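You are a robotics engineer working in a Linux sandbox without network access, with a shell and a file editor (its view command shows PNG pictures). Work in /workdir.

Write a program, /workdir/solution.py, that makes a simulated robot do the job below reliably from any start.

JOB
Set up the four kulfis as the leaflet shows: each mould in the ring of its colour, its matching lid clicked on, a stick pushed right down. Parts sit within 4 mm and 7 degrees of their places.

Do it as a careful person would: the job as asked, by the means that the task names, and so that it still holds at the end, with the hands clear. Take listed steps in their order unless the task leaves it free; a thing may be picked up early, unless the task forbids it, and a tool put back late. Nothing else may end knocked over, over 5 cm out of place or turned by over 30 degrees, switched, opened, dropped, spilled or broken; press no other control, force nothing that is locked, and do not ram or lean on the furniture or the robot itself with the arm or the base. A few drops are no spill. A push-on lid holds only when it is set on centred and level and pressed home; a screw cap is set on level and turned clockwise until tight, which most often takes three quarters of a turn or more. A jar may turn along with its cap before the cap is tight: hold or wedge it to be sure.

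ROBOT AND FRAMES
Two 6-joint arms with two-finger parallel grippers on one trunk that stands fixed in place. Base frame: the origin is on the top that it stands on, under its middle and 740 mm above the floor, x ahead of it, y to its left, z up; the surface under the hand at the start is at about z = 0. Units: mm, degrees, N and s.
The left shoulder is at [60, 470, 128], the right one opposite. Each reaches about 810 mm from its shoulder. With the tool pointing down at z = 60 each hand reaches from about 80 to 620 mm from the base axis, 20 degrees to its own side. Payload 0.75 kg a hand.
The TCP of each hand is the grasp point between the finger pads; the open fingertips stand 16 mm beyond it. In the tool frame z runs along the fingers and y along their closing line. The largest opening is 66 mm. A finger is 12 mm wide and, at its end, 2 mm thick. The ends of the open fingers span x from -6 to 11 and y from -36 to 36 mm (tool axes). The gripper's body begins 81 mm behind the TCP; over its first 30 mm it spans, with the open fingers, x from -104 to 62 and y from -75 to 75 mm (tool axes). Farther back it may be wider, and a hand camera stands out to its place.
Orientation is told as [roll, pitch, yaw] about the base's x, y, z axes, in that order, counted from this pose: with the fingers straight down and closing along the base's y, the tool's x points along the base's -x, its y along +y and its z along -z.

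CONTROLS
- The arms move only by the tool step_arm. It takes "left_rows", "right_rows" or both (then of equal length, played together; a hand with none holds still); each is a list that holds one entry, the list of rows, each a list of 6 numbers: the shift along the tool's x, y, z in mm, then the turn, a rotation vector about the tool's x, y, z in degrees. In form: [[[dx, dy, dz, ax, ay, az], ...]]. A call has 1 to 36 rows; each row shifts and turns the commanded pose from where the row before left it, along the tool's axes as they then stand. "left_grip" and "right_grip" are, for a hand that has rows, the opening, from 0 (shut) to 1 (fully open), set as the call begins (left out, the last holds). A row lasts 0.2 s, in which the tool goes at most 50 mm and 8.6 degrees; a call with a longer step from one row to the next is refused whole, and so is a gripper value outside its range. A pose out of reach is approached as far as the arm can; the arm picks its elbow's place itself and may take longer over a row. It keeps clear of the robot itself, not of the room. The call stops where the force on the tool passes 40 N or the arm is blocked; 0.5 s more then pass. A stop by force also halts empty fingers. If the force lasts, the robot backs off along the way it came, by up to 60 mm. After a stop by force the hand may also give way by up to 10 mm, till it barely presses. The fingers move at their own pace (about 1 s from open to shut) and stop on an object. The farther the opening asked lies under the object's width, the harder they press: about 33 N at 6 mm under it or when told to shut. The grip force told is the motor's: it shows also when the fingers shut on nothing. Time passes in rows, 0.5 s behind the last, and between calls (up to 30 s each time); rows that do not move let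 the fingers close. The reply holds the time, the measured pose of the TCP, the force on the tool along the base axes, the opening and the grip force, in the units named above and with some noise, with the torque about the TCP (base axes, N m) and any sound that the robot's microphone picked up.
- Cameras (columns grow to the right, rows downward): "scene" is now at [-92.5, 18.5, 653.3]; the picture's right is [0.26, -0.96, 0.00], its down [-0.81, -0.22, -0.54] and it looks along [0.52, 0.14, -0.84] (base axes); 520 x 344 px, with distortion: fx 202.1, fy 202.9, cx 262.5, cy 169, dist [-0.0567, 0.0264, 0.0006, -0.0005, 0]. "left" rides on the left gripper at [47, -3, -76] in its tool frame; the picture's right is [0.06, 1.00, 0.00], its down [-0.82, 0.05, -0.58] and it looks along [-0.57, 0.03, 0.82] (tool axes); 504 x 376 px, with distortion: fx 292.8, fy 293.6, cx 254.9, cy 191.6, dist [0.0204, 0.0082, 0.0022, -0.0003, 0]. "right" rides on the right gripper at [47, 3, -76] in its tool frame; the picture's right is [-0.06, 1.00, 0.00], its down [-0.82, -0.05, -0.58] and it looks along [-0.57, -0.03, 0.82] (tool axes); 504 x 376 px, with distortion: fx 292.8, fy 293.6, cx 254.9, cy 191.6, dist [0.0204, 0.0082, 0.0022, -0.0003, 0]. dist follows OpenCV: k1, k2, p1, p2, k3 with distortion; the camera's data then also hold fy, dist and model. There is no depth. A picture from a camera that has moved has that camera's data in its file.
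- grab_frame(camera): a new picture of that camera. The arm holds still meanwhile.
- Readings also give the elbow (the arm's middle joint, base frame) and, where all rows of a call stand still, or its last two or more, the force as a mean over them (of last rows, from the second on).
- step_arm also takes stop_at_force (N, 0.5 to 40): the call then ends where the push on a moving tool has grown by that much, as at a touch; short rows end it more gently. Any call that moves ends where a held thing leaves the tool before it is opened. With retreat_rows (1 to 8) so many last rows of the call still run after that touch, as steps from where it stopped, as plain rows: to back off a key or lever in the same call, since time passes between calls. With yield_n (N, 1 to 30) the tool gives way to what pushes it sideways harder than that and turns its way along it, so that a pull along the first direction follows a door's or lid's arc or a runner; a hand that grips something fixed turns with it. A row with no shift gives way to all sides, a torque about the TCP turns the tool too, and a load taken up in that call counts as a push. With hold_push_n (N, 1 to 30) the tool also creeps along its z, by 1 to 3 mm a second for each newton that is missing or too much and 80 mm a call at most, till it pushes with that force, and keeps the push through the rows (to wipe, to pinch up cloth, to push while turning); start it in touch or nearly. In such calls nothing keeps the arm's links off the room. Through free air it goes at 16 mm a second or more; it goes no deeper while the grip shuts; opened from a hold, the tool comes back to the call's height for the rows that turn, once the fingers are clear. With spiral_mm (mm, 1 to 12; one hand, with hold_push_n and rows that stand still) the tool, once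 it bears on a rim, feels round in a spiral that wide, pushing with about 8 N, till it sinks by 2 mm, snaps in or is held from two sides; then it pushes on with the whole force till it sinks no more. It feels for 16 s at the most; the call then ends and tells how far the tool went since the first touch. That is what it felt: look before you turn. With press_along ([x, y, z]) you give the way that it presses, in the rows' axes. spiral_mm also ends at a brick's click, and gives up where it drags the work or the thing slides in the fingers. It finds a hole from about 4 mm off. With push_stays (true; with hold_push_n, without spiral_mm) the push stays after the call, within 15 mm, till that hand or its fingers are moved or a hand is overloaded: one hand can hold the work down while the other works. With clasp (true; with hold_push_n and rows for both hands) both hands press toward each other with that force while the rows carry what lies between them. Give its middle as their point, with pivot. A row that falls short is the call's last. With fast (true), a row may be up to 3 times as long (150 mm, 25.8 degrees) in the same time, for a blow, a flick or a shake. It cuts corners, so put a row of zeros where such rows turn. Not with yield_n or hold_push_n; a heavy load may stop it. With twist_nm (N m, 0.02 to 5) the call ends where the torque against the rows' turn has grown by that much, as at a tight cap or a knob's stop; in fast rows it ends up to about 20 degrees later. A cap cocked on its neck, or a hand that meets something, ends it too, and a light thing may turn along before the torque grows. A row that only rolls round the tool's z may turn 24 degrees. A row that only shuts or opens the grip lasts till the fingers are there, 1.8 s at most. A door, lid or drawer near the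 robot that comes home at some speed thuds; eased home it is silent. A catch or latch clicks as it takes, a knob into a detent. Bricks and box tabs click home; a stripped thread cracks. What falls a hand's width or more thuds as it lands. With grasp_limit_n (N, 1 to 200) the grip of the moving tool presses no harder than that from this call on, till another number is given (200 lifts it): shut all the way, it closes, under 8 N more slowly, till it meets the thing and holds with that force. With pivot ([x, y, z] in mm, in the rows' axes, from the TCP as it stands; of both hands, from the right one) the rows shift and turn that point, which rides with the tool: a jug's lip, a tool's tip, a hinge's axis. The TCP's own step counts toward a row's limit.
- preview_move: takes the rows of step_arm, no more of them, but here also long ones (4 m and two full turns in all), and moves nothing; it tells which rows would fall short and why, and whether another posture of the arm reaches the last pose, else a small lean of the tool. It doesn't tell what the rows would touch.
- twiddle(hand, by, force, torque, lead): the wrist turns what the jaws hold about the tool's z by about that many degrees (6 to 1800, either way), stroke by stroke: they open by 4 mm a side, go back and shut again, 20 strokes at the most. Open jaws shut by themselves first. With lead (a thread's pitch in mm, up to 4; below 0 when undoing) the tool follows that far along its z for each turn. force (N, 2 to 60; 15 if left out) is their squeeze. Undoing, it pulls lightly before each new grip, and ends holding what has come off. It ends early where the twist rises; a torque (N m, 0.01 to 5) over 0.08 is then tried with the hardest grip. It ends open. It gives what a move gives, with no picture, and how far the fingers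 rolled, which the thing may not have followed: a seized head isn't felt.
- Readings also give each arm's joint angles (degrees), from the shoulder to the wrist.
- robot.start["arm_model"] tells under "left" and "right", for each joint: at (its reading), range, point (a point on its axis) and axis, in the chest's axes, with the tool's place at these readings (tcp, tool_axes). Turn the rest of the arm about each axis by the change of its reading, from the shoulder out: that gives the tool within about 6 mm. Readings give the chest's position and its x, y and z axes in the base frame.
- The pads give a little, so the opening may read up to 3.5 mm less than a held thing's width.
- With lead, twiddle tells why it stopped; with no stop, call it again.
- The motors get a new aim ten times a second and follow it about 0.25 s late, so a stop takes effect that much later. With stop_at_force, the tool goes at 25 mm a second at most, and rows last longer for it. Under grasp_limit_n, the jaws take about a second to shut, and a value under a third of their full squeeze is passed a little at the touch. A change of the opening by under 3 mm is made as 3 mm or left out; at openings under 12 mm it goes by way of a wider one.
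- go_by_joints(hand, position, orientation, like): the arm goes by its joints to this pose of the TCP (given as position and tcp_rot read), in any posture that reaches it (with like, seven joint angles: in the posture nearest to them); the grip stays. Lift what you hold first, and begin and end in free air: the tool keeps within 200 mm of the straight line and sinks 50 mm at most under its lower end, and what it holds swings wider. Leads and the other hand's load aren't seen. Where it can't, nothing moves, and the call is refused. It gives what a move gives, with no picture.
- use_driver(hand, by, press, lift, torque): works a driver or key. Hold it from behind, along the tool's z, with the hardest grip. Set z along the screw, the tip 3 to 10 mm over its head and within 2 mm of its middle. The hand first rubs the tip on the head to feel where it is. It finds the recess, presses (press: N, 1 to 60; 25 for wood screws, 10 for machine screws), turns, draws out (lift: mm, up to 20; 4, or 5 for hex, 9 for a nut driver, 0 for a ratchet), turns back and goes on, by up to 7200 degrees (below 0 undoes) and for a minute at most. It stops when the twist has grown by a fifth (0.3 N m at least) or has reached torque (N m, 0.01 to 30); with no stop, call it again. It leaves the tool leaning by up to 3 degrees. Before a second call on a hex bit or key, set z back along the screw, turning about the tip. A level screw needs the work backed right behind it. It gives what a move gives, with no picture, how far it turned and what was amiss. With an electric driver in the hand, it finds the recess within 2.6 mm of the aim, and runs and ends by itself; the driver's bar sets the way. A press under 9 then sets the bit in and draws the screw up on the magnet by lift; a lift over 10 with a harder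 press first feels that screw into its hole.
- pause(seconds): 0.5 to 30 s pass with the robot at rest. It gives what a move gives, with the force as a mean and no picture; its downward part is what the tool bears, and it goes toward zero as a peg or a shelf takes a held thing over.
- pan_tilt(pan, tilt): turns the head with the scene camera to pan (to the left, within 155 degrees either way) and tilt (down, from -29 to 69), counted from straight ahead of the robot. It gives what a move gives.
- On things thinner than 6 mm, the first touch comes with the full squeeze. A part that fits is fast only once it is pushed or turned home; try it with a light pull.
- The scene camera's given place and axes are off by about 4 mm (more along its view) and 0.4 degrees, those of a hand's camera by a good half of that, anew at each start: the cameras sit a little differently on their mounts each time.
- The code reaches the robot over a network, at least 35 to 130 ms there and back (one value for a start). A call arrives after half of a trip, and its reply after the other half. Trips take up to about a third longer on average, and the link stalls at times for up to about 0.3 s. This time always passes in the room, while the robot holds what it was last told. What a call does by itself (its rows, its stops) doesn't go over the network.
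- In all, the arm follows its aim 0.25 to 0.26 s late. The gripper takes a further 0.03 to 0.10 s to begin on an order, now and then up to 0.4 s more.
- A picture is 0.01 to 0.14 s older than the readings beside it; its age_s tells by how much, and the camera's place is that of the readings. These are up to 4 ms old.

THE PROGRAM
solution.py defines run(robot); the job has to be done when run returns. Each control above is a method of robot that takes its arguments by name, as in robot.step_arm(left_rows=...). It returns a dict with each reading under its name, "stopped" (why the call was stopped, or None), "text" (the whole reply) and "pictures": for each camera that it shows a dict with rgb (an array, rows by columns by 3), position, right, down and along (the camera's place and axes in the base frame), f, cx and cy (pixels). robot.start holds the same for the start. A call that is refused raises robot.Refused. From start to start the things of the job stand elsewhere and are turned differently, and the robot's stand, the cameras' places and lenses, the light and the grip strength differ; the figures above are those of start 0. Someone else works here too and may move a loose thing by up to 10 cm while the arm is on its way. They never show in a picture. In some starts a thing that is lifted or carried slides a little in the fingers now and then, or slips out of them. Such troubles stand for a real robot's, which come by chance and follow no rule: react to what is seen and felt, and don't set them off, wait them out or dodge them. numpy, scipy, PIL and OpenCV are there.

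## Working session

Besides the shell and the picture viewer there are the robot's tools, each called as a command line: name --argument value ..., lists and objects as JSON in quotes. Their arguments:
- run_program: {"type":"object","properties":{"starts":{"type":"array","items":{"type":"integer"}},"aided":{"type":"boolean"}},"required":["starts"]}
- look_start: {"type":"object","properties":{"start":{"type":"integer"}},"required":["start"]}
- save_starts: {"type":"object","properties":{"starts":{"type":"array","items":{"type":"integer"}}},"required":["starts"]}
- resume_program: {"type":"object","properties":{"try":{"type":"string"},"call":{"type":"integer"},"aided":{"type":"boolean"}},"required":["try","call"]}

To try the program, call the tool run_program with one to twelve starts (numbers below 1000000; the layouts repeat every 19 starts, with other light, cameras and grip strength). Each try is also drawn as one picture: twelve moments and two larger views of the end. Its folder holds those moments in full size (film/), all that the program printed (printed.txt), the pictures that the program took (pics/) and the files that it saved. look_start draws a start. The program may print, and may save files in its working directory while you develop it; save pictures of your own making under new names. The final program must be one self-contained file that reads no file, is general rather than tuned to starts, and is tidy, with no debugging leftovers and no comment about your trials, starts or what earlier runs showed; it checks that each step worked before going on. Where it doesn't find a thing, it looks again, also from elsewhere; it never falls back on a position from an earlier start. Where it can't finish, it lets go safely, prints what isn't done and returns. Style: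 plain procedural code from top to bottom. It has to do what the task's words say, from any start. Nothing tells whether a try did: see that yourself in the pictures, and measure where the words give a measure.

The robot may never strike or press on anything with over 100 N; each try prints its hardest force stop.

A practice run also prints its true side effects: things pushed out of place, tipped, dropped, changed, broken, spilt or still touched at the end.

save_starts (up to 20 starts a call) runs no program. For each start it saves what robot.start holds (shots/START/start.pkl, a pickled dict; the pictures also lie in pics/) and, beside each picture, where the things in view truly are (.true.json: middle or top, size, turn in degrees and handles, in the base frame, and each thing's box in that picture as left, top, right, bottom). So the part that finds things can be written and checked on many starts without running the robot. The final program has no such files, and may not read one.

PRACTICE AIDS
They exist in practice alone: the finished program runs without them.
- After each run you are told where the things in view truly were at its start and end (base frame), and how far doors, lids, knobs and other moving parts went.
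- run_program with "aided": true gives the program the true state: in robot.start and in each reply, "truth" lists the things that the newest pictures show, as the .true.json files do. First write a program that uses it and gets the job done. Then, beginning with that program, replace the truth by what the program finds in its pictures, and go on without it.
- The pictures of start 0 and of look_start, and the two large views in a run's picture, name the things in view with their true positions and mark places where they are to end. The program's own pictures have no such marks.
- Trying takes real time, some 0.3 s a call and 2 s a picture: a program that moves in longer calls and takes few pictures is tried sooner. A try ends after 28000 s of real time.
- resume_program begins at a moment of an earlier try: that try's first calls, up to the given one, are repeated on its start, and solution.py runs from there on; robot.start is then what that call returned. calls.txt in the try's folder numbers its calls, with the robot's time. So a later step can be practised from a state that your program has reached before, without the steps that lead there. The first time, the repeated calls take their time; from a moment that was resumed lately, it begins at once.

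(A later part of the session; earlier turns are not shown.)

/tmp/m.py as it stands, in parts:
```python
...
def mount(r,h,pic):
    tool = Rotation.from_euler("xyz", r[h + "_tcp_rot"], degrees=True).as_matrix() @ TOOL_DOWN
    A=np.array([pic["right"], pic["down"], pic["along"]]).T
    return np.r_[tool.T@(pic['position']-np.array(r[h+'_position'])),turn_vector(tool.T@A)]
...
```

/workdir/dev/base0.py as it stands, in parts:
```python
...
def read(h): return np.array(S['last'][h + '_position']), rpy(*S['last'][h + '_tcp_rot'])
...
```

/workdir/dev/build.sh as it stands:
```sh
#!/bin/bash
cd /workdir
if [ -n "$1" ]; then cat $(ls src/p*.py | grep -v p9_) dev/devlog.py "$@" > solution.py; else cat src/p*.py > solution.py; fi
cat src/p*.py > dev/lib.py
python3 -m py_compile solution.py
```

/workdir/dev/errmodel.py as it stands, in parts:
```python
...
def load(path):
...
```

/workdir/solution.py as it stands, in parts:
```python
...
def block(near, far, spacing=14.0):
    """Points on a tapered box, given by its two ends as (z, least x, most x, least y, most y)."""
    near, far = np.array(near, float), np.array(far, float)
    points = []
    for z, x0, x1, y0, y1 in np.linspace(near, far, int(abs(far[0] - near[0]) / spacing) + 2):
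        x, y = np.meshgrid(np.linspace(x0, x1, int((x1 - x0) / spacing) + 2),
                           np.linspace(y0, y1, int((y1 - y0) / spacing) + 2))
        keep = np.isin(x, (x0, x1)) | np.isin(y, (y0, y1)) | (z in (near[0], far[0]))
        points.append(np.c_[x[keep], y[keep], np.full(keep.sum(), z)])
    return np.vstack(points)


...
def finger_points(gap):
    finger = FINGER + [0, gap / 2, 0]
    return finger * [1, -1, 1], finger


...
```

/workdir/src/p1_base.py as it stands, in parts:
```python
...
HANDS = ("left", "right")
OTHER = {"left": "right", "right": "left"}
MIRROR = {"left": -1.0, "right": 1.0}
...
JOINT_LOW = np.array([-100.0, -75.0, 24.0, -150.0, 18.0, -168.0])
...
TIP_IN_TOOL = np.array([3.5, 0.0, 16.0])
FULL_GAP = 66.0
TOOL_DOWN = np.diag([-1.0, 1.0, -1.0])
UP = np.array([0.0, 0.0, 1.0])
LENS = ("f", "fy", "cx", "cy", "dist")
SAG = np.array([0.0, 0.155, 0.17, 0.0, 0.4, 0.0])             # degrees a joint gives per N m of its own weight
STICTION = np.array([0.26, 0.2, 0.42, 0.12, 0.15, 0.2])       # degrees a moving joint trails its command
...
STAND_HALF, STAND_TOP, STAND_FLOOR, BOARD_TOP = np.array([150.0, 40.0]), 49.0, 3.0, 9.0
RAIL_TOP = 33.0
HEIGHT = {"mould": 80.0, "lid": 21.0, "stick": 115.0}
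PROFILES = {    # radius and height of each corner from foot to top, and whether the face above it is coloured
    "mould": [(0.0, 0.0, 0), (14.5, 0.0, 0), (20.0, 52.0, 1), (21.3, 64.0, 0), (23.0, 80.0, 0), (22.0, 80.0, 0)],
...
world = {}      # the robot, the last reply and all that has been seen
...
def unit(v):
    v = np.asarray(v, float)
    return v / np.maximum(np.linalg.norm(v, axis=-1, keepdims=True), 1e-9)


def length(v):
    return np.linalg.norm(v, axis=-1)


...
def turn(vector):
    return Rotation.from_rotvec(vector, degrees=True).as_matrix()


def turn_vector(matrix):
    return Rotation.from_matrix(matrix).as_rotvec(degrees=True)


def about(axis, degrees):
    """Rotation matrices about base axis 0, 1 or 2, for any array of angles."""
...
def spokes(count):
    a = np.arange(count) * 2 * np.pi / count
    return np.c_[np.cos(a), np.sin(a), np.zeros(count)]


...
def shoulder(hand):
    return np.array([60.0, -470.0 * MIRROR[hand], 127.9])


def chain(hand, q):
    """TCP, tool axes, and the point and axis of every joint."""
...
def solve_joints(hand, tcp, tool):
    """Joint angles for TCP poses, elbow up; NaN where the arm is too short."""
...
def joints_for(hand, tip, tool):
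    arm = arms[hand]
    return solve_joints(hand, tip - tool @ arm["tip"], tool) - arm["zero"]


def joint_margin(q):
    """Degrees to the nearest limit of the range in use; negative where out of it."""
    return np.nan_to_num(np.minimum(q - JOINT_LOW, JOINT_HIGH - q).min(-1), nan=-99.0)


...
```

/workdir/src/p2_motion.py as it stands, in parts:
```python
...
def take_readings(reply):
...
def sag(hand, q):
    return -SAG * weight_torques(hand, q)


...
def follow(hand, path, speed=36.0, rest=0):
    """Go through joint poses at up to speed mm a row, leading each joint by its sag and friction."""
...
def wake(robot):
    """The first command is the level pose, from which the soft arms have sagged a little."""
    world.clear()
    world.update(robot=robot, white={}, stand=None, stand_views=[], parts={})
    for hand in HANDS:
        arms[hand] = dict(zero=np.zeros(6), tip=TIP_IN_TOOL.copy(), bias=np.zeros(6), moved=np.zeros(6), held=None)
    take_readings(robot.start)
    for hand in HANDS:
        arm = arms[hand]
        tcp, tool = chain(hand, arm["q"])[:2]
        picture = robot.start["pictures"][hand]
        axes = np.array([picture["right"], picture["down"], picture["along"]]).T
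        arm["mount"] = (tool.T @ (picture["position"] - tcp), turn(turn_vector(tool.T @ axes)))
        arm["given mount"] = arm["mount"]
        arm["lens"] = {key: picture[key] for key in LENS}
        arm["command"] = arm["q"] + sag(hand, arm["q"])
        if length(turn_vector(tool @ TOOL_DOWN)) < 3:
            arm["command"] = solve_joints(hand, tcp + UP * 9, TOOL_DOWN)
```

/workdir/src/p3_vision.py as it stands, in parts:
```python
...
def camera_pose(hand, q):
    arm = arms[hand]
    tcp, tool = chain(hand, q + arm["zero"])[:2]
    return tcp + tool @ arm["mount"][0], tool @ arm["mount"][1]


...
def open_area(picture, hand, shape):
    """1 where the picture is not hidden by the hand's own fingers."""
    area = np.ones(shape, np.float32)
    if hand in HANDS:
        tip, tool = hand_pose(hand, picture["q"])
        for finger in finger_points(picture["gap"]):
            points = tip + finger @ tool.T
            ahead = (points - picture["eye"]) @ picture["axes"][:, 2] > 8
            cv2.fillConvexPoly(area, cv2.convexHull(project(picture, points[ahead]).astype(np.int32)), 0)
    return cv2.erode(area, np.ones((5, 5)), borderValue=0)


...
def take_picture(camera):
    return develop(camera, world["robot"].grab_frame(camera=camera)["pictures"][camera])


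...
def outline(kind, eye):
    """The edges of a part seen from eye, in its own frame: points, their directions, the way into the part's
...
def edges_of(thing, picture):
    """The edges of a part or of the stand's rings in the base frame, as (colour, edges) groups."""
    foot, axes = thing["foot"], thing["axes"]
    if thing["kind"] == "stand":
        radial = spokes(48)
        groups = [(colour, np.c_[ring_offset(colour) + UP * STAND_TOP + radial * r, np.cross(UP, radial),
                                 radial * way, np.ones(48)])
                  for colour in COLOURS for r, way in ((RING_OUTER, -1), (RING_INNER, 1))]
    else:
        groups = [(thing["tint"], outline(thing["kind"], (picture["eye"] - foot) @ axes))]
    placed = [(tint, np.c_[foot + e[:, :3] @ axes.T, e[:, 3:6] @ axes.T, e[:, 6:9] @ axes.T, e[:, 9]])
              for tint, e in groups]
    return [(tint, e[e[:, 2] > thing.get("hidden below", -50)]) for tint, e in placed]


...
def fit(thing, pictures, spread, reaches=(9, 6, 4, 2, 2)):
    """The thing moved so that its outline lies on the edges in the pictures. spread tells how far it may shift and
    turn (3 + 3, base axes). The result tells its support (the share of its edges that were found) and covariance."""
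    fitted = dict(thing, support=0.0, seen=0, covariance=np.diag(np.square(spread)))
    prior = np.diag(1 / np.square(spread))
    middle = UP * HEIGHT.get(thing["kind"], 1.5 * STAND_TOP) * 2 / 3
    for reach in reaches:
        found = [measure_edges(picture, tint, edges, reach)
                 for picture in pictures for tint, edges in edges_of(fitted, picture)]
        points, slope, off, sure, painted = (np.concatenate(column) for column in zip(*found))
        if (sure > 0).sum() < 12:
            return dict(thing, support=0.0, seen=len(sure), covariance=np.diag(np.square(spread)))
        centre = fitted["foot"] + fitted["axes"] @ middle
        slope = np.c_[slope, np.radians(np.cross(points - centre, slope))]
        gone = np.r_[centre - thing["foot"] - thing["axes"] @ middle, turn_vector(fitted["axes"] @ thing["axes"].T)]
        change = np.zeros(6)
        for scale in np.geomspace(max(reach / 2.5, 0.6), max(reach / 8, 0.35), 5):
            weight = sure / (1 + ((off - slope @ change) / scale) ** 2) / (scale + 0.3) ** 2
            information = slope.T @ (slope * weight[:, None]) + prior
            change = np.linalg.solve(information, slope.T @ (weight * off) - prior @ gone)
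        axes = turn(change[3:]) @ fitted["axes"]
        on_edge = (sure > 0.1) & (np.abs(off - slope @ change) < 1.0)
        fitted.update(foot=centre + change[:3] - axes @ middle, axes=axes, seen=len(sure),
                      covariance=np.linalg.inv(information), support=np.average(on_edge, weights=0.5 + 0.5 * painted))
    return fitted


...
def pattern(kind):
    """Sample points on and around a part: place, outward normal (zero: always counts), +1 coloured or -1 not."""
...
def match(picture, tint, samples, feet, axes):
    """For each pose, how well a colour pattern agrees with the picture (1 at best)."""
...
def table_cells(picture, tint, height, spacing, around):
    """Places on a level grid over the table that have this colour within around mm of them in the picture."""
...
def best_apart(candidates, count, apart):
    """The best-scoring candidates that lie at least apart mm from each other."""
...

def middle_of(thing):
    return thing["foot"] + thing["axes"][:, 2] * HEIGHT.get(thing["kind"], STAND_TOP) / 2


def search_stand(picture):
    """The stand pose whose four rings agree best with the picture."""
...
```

View /workdir/v/a.png

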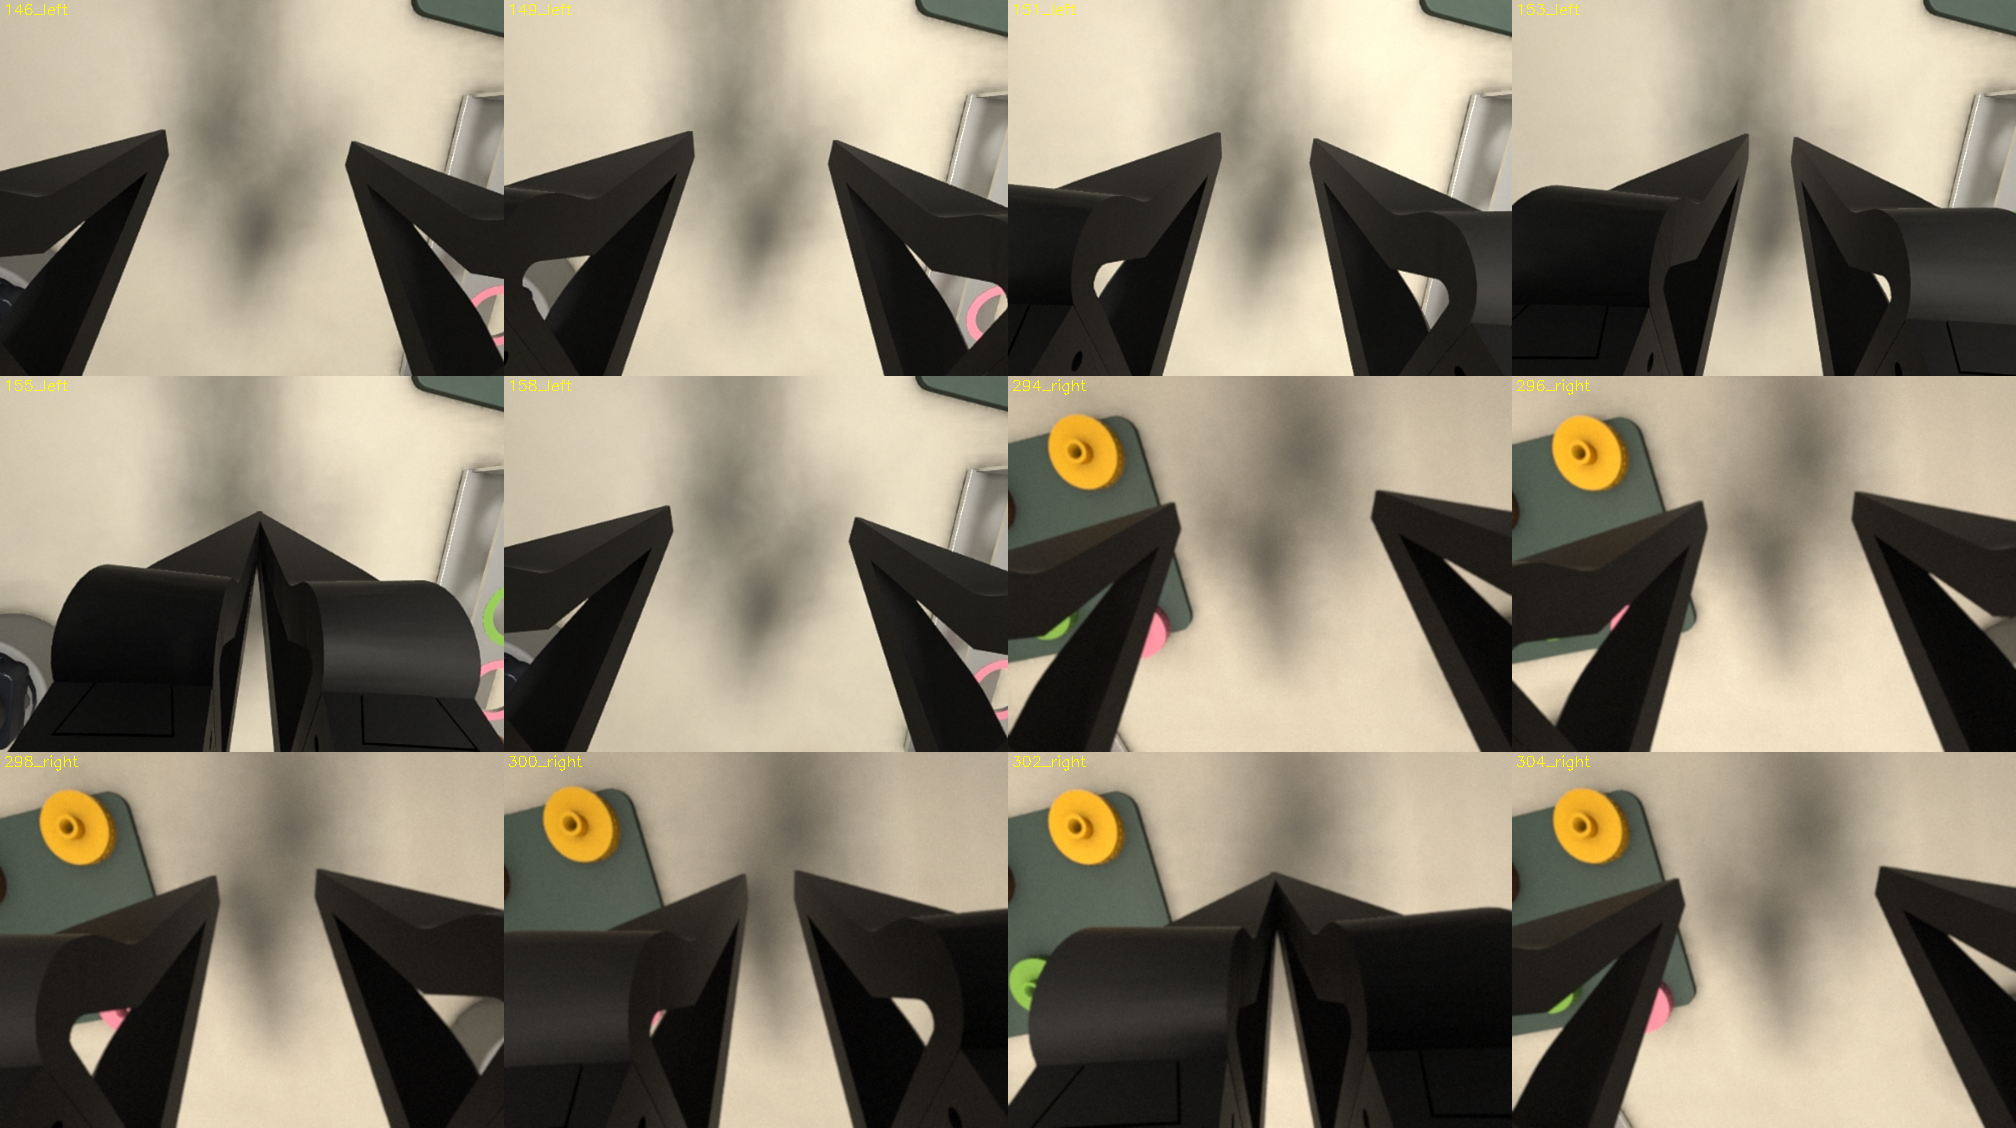

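```bash
cd /workdir && python3 - <<'E'
s=open('src/p3_vision.py').read()
s=s.replace('''    else:
        groups = [(thing["tint"], outline(''','''    elif thing["kind"] == "fingers":
        lines = [np.c_[np.linspace(a, b, 12) + [0, picture["gap"] / 2, 0], np.tile(np.r_[unit(b - a), way, 0], (12, 1))]
                 for a, b, way in FINGERTIP_EDGES]
        groups = [("wood", np.vstack(lines) * np.r_[[1, side, 1] * 3, 1]) for side in (-1, 1)]
    else:
        groups = [(thing["tint"], outline(''')
s=s.replace('''middle = UP * HEIGHT.get(thing["kind"], 1.5 * STAND_TOP) * 2 / 3''','''middle = UP * PIVOT[thing["kind"]]''')
s=s.replace('''def middle_of(thing):
    return thing["foot"] + thing["axes"][:, 2] * HEIGHT.get(thing["kind"], STAND_TOP) / 2
''','''def middle_of(thing):
    return thing["foot"] + thing["axes"][:, 2] * PIVOT[thing["kind"]]
''')
s=s.replace('''        for finger in finger_points(picture["gap"]):
''','''        for finger in finger_pieces(picture["gap"]):
''')
s+='''

def resting_poses(kind):
    """The ways a loose part can rest, as (height of its middle, axes)."""
    upright = [(floor + PIVOT[kind], np.eye(3)) for floor in (0.0, BOARD_TOP)]
    if kind == "lid":
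        return upright[1:]
    slope, rest, step = (84.0, 20.7, 15) if kind == "mould" else (90.0, 3.0, 6)
    lying = [(floor + rest, about(2, yaw) @ about(1, slope)) for floor in (0.0, BOARD_TOP)
             for yaw in range(0, 360 if kind == "mould" else 180, step)]
    return upright + lying


def search(picture, kind, tint, count=3, poses=None):
    """The likeliest poses of a loose part in the picture."""
    samples, found, cells = pattern(kind), [], {}
    spacing, around = (2.0, 1.5) if kind == "stick" else (4.0, 5.0)
    for height, axes in poses or resting_poses(kind):
        if height not in cells:
            cells[height] = table_cells(picture, tint, height, spacing, around)
        feet = cells[height] - axes[:, 2] * PIVOT[kind]
        scores = match(picture, tint, samples, feet, axes)
        found += [dict(kind=kind, tint=tint, foot=feet[i], axes=axes, score=scores[i])
                  for i in np.argsort(-scores)[:60] if scores[i] > 0.1]
    return best_apart(found, count, 25)
'''
open('src/p3_vision.py','w').write(s)
s=open('src/p1_base.py').read()
s=s.replace('''PROFILES = {''','''PIVOT = {"mould": 58.0, "lid": 12.0, "stick": 70.0, "stand": STAND_TOP, "ring": 0.0, "fingers": 0.0}   # best-seen height
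SOLIDS = {      # from height, to height, radius below, radius above
    "mould": [(0.0, 80.0, 14.5, 23.0)], "lid": [(0.0, 12.0, 27.0, 27.0), (12.0, 21.0, 8.0, 8.0)],
    "stick": [(0.0, 115.0, 3.0, 3.0)], "socket": [(0.0, RAIL_TOP, 19.0, 19.0)],
    "pole": [(0.0, 700.0, 35.0, 35.0)], "base": [(0.0, 40.0, 110.0, 110.0), (40.0, 170.0, 70.0, 70.0)],
}
PROFILES = {''')
s=s.replace('''SAG = np''','''FINGERTIP_EDGES = np.array([[(4.8, 2.5, -1.0), (9.0, 10.5, -21.0), (-1, 0, 0)],        # from, to, way into the finger
                            [(3.5, 0.0, -0.1), (-3.5, 0.0, 0.2), (0, 1, 0)],
                            [(-5.9, 0.0, -2.5), (-9.0, 0.0, -21.0), (1, 0, 0)]])
SAG = np''')
open('src/p1_base.py','w').write(s)
E
cat > src/p4_plan.py <<'E'
# ---------------------------------------------------------------- room to move

def block(near, far, spacing):
    """Points on a tapered box, given by its two ends as (z, least x, most x, least y, most y)."""
    near, far = np.array(near, float), np.array(far, float)
    points = []
    for z, x0, x1, y0, y1 in np.linspace(near, far, int(abs(far[0] - near[0]) / spacing) + 2):
        x, y = np.meshgrid(np.linspace(x0, x1, int((x1 - x0) / spacing) + 2),
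                           np.linspace(y0, y1, int((y1 - y0) / spacing) + 2))
        keep = np.isin(x, (x0, x1)) | np.isin(y, (y0, y1)) | (z in (near[0], far[0]))
        points.append(np.c_[x[keep], y[keep], np.full(keep.sum(), z)])
    return np.vstack(points)


FINGER = [block((0, -6, 6, 0, 2), (-60, -16, 17, 0, 26), 8.0), block((-60, -18, 20, 1, 28), (-97, -24, 28, 2, 42), 14.0)]
BODY = np.vstack([block((-100, -104, 56, -40, 40), (-130, -104, 56, -40, 40), 18.0),
                  block((-105, -35, 30, -100, 100), (-135, -35, 30, -100, 100), 18.0),
                  block((-130, -45, 45, -45, 45), (-250, -45, 45, -45, 45), 30.0)])


def finger_pieces(gap):
    return [(piece + [0, gap / 2, 0]) * [1, side, 1] for piece in FINGER for side in (-1, 1)]


def part_points(kind):
    return np.vstack([spokes(12) * np.interp(z, (z0, z1), (r0, r1)) + UP * z for z0, z1, r0, r1 in SOLIDS[kind]
                      for z in np.linspace(z0, z1, int((z1 - z0) / 12) + 2)])


def hand_points(gap, held=None):
    """The hand, and what it holds, as points in the hand's frame."""
    pieces = finger_pieces(gap) + [BODY]
    if held:
        pieces.append(held["foot"] + part_points(held["kind"]) @ held["axes"].T)
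    return np.vstack(pieces)


def arm_points(hand, q, points):
    """The given hand points and the forearm's underside and flanks in the base frame, for any array of joint poses."""
    tcp, tool, joints, axes = chain(hand, q + arms[hand]["zero"])
    placed = tcp[..., None, :] + (points + arms[hand]["tip"]) @ np.swapaxes(tool, -1, -2)
    along = joints[..., 2:3, :] + (joints[..., 3:4, :] - joints[..., 2:3, :]) * np.linspace(0, 1, 7)[:, None]
    flank = axes[..., 2:3, :] * 40
    return np.concatenate([placed, along - UP * 45, along + flank, along - flank], -2)


def distance_to(thing, points):
    """How far points lie outside a thing; a little less than the truth near its corners."""
    p = (points - thing["foot"]) @ thing["axes"]
    z = p[..., 2]
    if thing["kind"] == "stand":
        return np.maximum((np.abs(p[..., :2]) - STAND_HALF).max(-1), z - STAND_TOP)
    radius = np.hypot(p[..., 0], p[..., 1])
    return np.min([np.maximum(radius - np.interp(z, (z0, z1), (r0, r1)), np.maximum(z0 - z, z - z1))
                   for z0, z1, r0, r1 in SOLIDS[thing["kind"]]], 0) - thing.get("slack", 0.0)


def obstacles(without=()):
    fixed = [dict(kind="pole", foot=np.array([20.0, 0.0, 0.0]), axes=np.eye(3))]
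    fixed += [dict(kind="base", foot=shoulder(hand) * [1, 1, 0], axes=np.eye(3)) for hand in HANDS]
    known = [part for name, part in world["parts"].items() if name not in without]
    return fixed + known + ([world["stand"]] if world["stand"] and "stand" not in without else [])


def clearance(hand, q, points, without=(), floor=BOARD_TOP, other=None):
    """For each joint pose, the least room (up to 60 mm) between the arm and the table, the leaflet, the known things
    and the other arm, which stands at the joint pose other or where it is."""
    cloud = arm_points(hand, q, points).astype(np.float32)
    room = np.minimum(cloud[..., 2] - floor, (LEAFLET_FOOT + LEAFLET_LEAN * cloud[..., 2] - cloud[..., 0]) / 1.2)
    low, high = cloud.reshape(-1, 3).min(0) - 60, cloud.reshape(-1, 3).max(0) + 60
    for thing in obstacles(without):
        near = np.ones(room.shape, bool) if thing["kind"] in ("pole", "base") else cloud[..., 2] < 190
        if (np.abs(thing["foot"] - (low + high) / 2) < (high - low) / 2 + 160)[:2].all():
            room[near] = np.minimum(room[near], distance_to(thing, cloud[near]))
    partner = arms[OTHER[hand]]
    theirs = arm_points(OTHER[hand], partner["q"] if other is None else other, hand_points(partner["gap"], partner["held"]))
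    near = ((cloud > theirs.min(0) - 85) & (cloud < theirs.max(0) + 85)).all(-1)
    if near.any():
        room[near] = np.minimum(room[near], cKDTree(theirs).query(cloud[near], distance_upper_bound=85)[0] - 25)
    return np.minimum(room.min(-1), 60.0)


def strain(q):
    """A cost for awkward joint poses: near a limit, near full stretch or much twisted."""
    return (np.maximum(14 - joint_margin(q), 0) / 7) ** 2 + (q[..., 3] / 70) ** 2 + (q[..., 5] / 130) ** 2


def lifted(hand, q, points, height):
    """The joint pose swung up about the shoulder till the hand and its load are this high."""
    poses = q - np.outer(np.arange(0, 50, 1.5), [0, 1, 0, 0, 0, 0])
    poses = poses[:max((poses[:, 1] > JOINT_LOW[1]).sum(), 1)]
    high = arm_points(hand, poses, points)[..., 2].min(-1) >= height
    return poses[high.argmax() if high.any() else -1]


def travel(hand, goal, rest=1):
    """Go to a joint pose through free air: up, across over everything that could stand there, and down."""
    arm = arms[hand]
    start, points = arm["q"], hand_points(arm["gap"], arm["held"])
    needed = min(18.0, clearance(hand, np.array([start, goal]), points).min() - 3)
    short = length(arm_points(hand, start, points) - arm_points(hand, goal, points))[:200].max() < 70
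    for height in (0,) * int(short) + (105, 140, 180, 230, 290):
        over = [lifted(hand, q, points, height) for q in (start, goal)]
        legs = [np.linspace(a, b, int(np.abs(b - a).max() / 2) + 2) for a, b in zip([start, *over], [*over, goal])]
        lowest = arm_points(hand, legs[1], points)[..., 2].min()
        if clearance(hand, np.vstack(legs), points).min() >= needed and lowest > min(height - 12, 100):
            path = [q for q, before in zip([*over, goal], [start, *over]) if np.abs(q - before).max() > 0.01]
            return not path or follow(hand, path, 36.0 if arm["held"] else 46.0, rest)
    return False


def park(hand):
    return travel(hand, joints_for(hand, np.array([270.0, -470.0 * MIRROR[hand], 330.0]), TOOL_DOWN), rest=0)


def view_poses(hand, target, distances, slants, row=110.0, rolls=(0,), turns=range(-180, 180, 20)):
    """Reachable joint poses from which the hand's camera sees the target in this picture row, slanted from straight
    down by one of slants; and the direction of sight from each."""
    arm = arms[hand]
    grid = [g.ravel() for g in np.meshgrid(distances, slants, rolls, turns)]
    heading = np.degrees(np.arctan2(*(target - shoulder(hand))[1::-1]))
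    ray = arm["mount"][1] @ unit([0.0, (row - arm["lens"]["cy"]) / arm["lens"]["fy"], 1.0])
    ahead = np.degrees(np.arctan2(-ray[0], ray[2]))
    tool = (about(2, heading + grid[3]) @ about(1, -grid[1]) @ about(2, grid[2]) @ about(1, ahead) @ TOOL_DOWN)
    sight = tool @ ray
    tcp = target - sight * grid[0][:, None] - tool @ arm["mount"][0]
    q = solve_joints(hand, tcp, tool) - arm["zero"]
    reachable = joint_margin(q) > 2
    return q[reachable], sight[reachable]
E
cat > src/p5_calibrate.py <<'E'
# ---------------------------------------------------------------- calibration

def solve_calibration(views):
    """From pictures of the stand: its pose, and each arm's joint zeros and camera mount."""
    given = world["stand"]

    def apply(x):
        for hand, part in zip(HANDS, x[3:].reshape(2, 12)):
            place, axes = arms[hand]["given mount"]
            arms[hand].update(zero=part[:6], mount=(place + part[6:9], turn(part[9:]) @ axes))
        return dict(given, foot=given["foot"] + [x[0], x[1], 0], axes=about(2, x[2]) @ given["axes"])

    def misfit(x):
        stand = apply(x)
        errors = [x[:3] / 20, x[3:] / np.tile([1, 1, 1, 3, 3, 3, 2.5, 2.5, 2.5, 0.3, 0.3, 0.3], 2)]
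        for hand, q, middle, axes, scale in views:
            eye, camera = camera_pose(hand, q)
            errors.append(scale @ np.r_[eye + camera @ middle - middle_of(stand),
                                        turn_vector(camera @ axes @ stand["axes"].T)])
        return np.concatenate(errors)

    solution = least_squares(misfit, world["calibration"] * (np.arange(27) > 2), loss="soft_l1", x_scale="jac", ftol=1e-4)
    world.update(stand=apply(solution.x), calibration=solution.x)
    return solution


def stand_view(picture):
    """The stand as one picture shows it, relative to the camera; None if it is not plainly there."""
    found = search_stand(picture)
    if found["score"] < 0.3:
        return None
    found = fit(found, [picture], [15, 15, 15, 4, 4, 4], (12, 9, 6, 4, 2, 2))
    if found["support"] < 0.7 or found["seen"] < 170:
        return None
    noise = found["covariance"] + np.diag([0.4, 0.4, 0.4, 0.1, 0.1, 0.1]) ** 2
    return (picture["camera"], picture["q"], (middle_of(found) - picture["eye"]) @ picture["axes"],
            picture["axes"].T @ found["axes"], np.linalg.inv(np.linalg.cholesky(noise)))


def find_fingertips(hand, pictures):
    """Where the fingertips are in the tool's frame, from the brightest that each pixel has been."""
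    arm = arms[hand]
    rgb = np.max([picture["rgb"] for picture in pictures], 0)
    picture = dict(pictures[-1], rgb=rgb, open=np.ones(rgb.shape[:2], np.float32), eye=arm["mount"][0], axes=arm["mount"][1])
    guess = dict(kind="fingers", foot=TIP_IN_TOOL + arm["mount"][0] - arm["given mount"][0], axes=np.eye(3))
    found = fit(guess, [picture], [2, 2, 2, 0.1, 0.1, 0.1], (14, 10, 6, 3, 2))
    arm["tip"] = found["foot"] if found["support"] > 0.6 else guess["foot"]
    return found


def calibrate():
    """Look at the stand from unlike postures with each hand. True if both arms got enough good views."""
    views, pictures = [], {hand: [] for hand in HANDS}
    for hand in HANDS:
        stand = world["stand"]
        q = np.vstack([view_poses(hand, middle_of(stand) + stand["axes"][:, 0] * along, (210, 280), (10, 30, 50), 120,
                                  range(-90, 91, 30), range(-80, 81, 20))[0] for along in (-40, 40)])
        q = q[(strain(q) < 2.5)]
        q = q[clearance(hand, q, hand_points(FULL_GAP)[::3], floor=100.0) > 25]
        weighted = q * [2.0, 1.0, 1.0, 1.0, 1.0, 0.6]
        order = [np.argmin(length(weighted - weighted.mean(0)))]
        while len(order) < min(14, len(q)):
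            order.append(np.min([length(weighted - weighted[i]) for i in order], 0).argmax())
        while order and len(pictures[hand]) < 7:
            nearest = min(order[:7 - len(pictures[hand])], key=lambda i: np.abs(q[i] - arms[hand]["q"]).max())
            order.remove(nearest)
            if travel(hand, q[nearest], rest=2):
                picture = take_picture(hand)
                view = stand_view(picture)
                if view:
                    views.append(view)
                    pictures[hand].append(picture)
        park(hand)
        if len(pictures[hand]) < 4:
            return False
    world["debug"] = solve_calibration(views), views, [find_fingertips(hand, pictures[hand]) for hand in HANDS]
    return True
E
python3 - <<'E'
s=open('src/p1_base.py').read()
s=s.replace('''RAIL_TOP = 33.0
''','''RAIL_TOP = 33.0
LEAFLET_FOOT, LEAFLET_LEAN = 485.0, 0.7                       # the leaflet stands no nearer than this slope
''')
open('src/p1_base.py','w').write(s)
s=open('src/p2_motion.py').read()
s=s.replace("stand_views=[], ","calibration=np.zeros(27), ")
open('src/p2_motion.py','w').write(s)
E
cat > dev/devlog.py <<'E'



import pickle, time
np.set_printoptions(precision=2, suppress=True, linewidth=190)
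LOG = []
SNAPS = []
def spy(robot):
    class Spy:
        Refused = robot.Refused
        start = robot.start
        def __getattr__(self, name):
            f = getattr(robot, name)
            def call(**kw):
                r = f(**kw)
                extra = {k: v for k, v in r.items() if k not in robot.start and 'allow' not in k and 'mean force' not in k and k not in ('taken', 'stops so far', 'truth')}
                if r.get('stopped') or extra: print('   !! #%d' % len(LOG), name, r.get('stopped'), extra)
                if 'truth' in r: world['truth'] = r['truth']
                LOG.append(dict(call=name, kw=kw, r={k: v for k, v in r.items() if k != 'text'}, parts=dict(world['parts']), stand=world['stand'],
                                arms={h: {k: (v.copy() if hasattr(v, 'copy') else v) for k, v in arms[h].items()} for h in arms}))
                return r
            return call
    LOG.append(dict(call='start', r=robot.start))
    return Spy()
def dump():
    pickle.dump(LOG, open('log.pkl', 'wb'))
def say(*a):
    print('#%d t%.0f' % (len(LOG) - 1, world['reply']['time']), *a)
def thing(name):
    return [t for t in world['robot'].start['truth'] if t['name'] == name][0]
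NAMES = dict(mango='yellow', pistachio='green', rose='pink', chocolate='brown')
def true_parts(truth):
    out = {}; n = 0
    for t in truth:
        w = t['name'].split()
        if w[-1] not in ('mould', 'lid', 'stick'): continue
        kind = w[-1]; tint = NAMES.get(w[0], w[0]) if kind != 'stick' else 'wood'
        axes = about(2, t['yaw']) @ about(1, t['tilt'])
        name = (kind, tint) if kind != 'stick' else (kind, n); n += kind == 'stick'
        out[name] = dict(kind=kind, tint=tint, axes=axes, foot=np.array(t['centre']) - axes[:, 2] * HEIGHT[kind] / 2, t=t)
    return out
E
cat > dev/t_collect.py <<'E'
def run(robot):
    wake(spy(robot)); robot = world['robot']
    try: main(robot)
    finally: dump()
def main(robot):
    for h in HANDS: print(park(h))
    for pan in (-15, 30, 8):
        take_readings(robot.pan_tilt(pan=pan, tilt=55)); p = take_picture('scene')
    world['stand'] = search_stand(p); T = true_parts(world['truth']); world['parts'].update(T)
    st = [t for t in world['truth'] if t['name'] == 'kulfi stand'][0]
    t = time.time(); say(calibrate(), time.time() - t)
    sol, views, tips = world['debug']
    print('stand err', world['stand']['foot'][:2] - st['centre'][:2], turn_vector(world['stand']['axes'])[2], st['yaw'], 'cost', sol.cost)
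    print(sol.x[3:].reshape(2, 12)); print(sol.fun[27:].reshape(-1, 6))
    for f in tips: print('tip', f['foot'], f['support'])
    for name, part in T.items():
        h = 'left' if name[0] == 'mould' else 'right'
        if name[0] == 'stick' and name[1] % 2: continue
        for dist, slant, tn in ((170, 45, -40), (150, 20, 10), (170, 50, 40)):
            q, sight = view_poses(h, middle_of(part), (dist, dist + 40), (slant, slant + 10), 110, (-30, 0, 30), (tn - 20, tn, tn + 20))
            if not len(q): continue
            cost = strain(q) + np.maximum(25 - clearance(h, q, hand_points(66)), 0)
            if cost.min() < 8 and travel(h, q[cost.argmin()]): take_picture(h); say(name)
    # one hand seen by the other
    tip = np.array([260, 0, 240.])
    park('left'); park('right')
    for R in (about(2, 45) @ about(1, -20) @ TOOL_DOWN, about(2, 120) @ TOOL_DOWN):
        travel('right', joints_for('right', tip, R))
        q, sight = view_poses('left', tip - R[:, 2] * 90, (270, 300), (80, 90, 100), 130, (0,), range(-40, 41, 10))
        cost = strain(q) + np.maximum(25 - clearance('left', q, hand_points(66)), 0)
        travel('left', q[cost.argmin()]); take_picture('left'); say('hand'); park('left')
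E
dev/build.sh dev/t_collect.py && cat > dev/fake.py <<'E'
"""kinematic stand-in for dry runs: no physics, start pictures only"""
import sys,pickle,json,numpy as np,importlib.util
spec=importlib.util.spec_from_file_location('sol','/workdir/solution.py'); S=importlib.util.module_from_spec(spec); spec.loader.exec_module(S)
class Fake:
    class Refused(Exception): pass
    def __init__(s,n):
        s.start=pickle.load(open(f'/workdir/shots/{n}/start.pkl','rb')); s.start['truth']=json.load(open(f'/workdir/shots/{n}/pics/000_scene.true.json'))['things']
        s.r={k:v for k,v in s.start.items() if k!='pictures'}; s.cmd={h:(np.array(s.r[h+'_position'])+[0,0,9],S.TOOL_DOWN) for h in S.HANDS}
    def step_arm(s,**kw):
        for h in S.HANDS:
            if h+'_rows' in kw:
                p,R=s.cmd[h]
                for r in kw[h+'_rows'][0]:
                    assert np.linalg.norm(r[:3])<=50 and np.linalg.norm(r[3:])<=8.6,r
                    p=p+R@r[:3]; R=R@S.turn(r[3:]); s.r['time']+=0.2
                s.cmd[h]=p,R; q=S.solve_joints(h,p,R); q=q-S.sag(h,q); p,R=S.chain(h,q)[:2]
                s.r[h+'_position']=p; s.r[h+'_tcp_rot']=S.Rotation.from_matrix(R@S.TOOL_DOWN).as_euler('xyz',degrees=True); s.r[h+'_joint angles']=np.insert(q,2,0)
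                if h+'_grip' in kw: s.r[h+'_finger_gap']=66*kw[h+'_grip']
        s.r['time']+=0.6; return dict(s.r)
    def pan_tilt(s,**kw): return dict(s.r)
    def pause(s,**kw): return dict(s.r)
    def grab_frame(s,camera): return dict(pictures={camera:s.start['pictures'][camera]},truth=s.start['truth'])
if __name__=='__main__':
    import os; os.chdir('/tmp'); S.run(Fake(int(sys.argv[1])))
E
time python3 dev/fake.py 0 2>&1 | tail -30
```

```text
True
True
#68 t117 False 5.169556379318237
Traceback (most recent call last):
  File "/workdir/dev/fake.py", line 24, in <module>
    import os; os.chdir('/tmp'); S.run(Fake(int(sys.argv[1])))
                                 ~~~~~^^^^^^^^^^^^^^^^^^^^^^^^
  File "/workdir/solution.py", line 834, in run
    try: main(robot)
         ~~~~^^^^^^^
  File "/workdir/solution.py", line 843, in main
    sol, views, tips = world['debug']
                       ~~~~~^^^^^^^^^
KeyError: 'debug'
real	0m6.397s
user	0m6.349s
sys	0m0.297s
```

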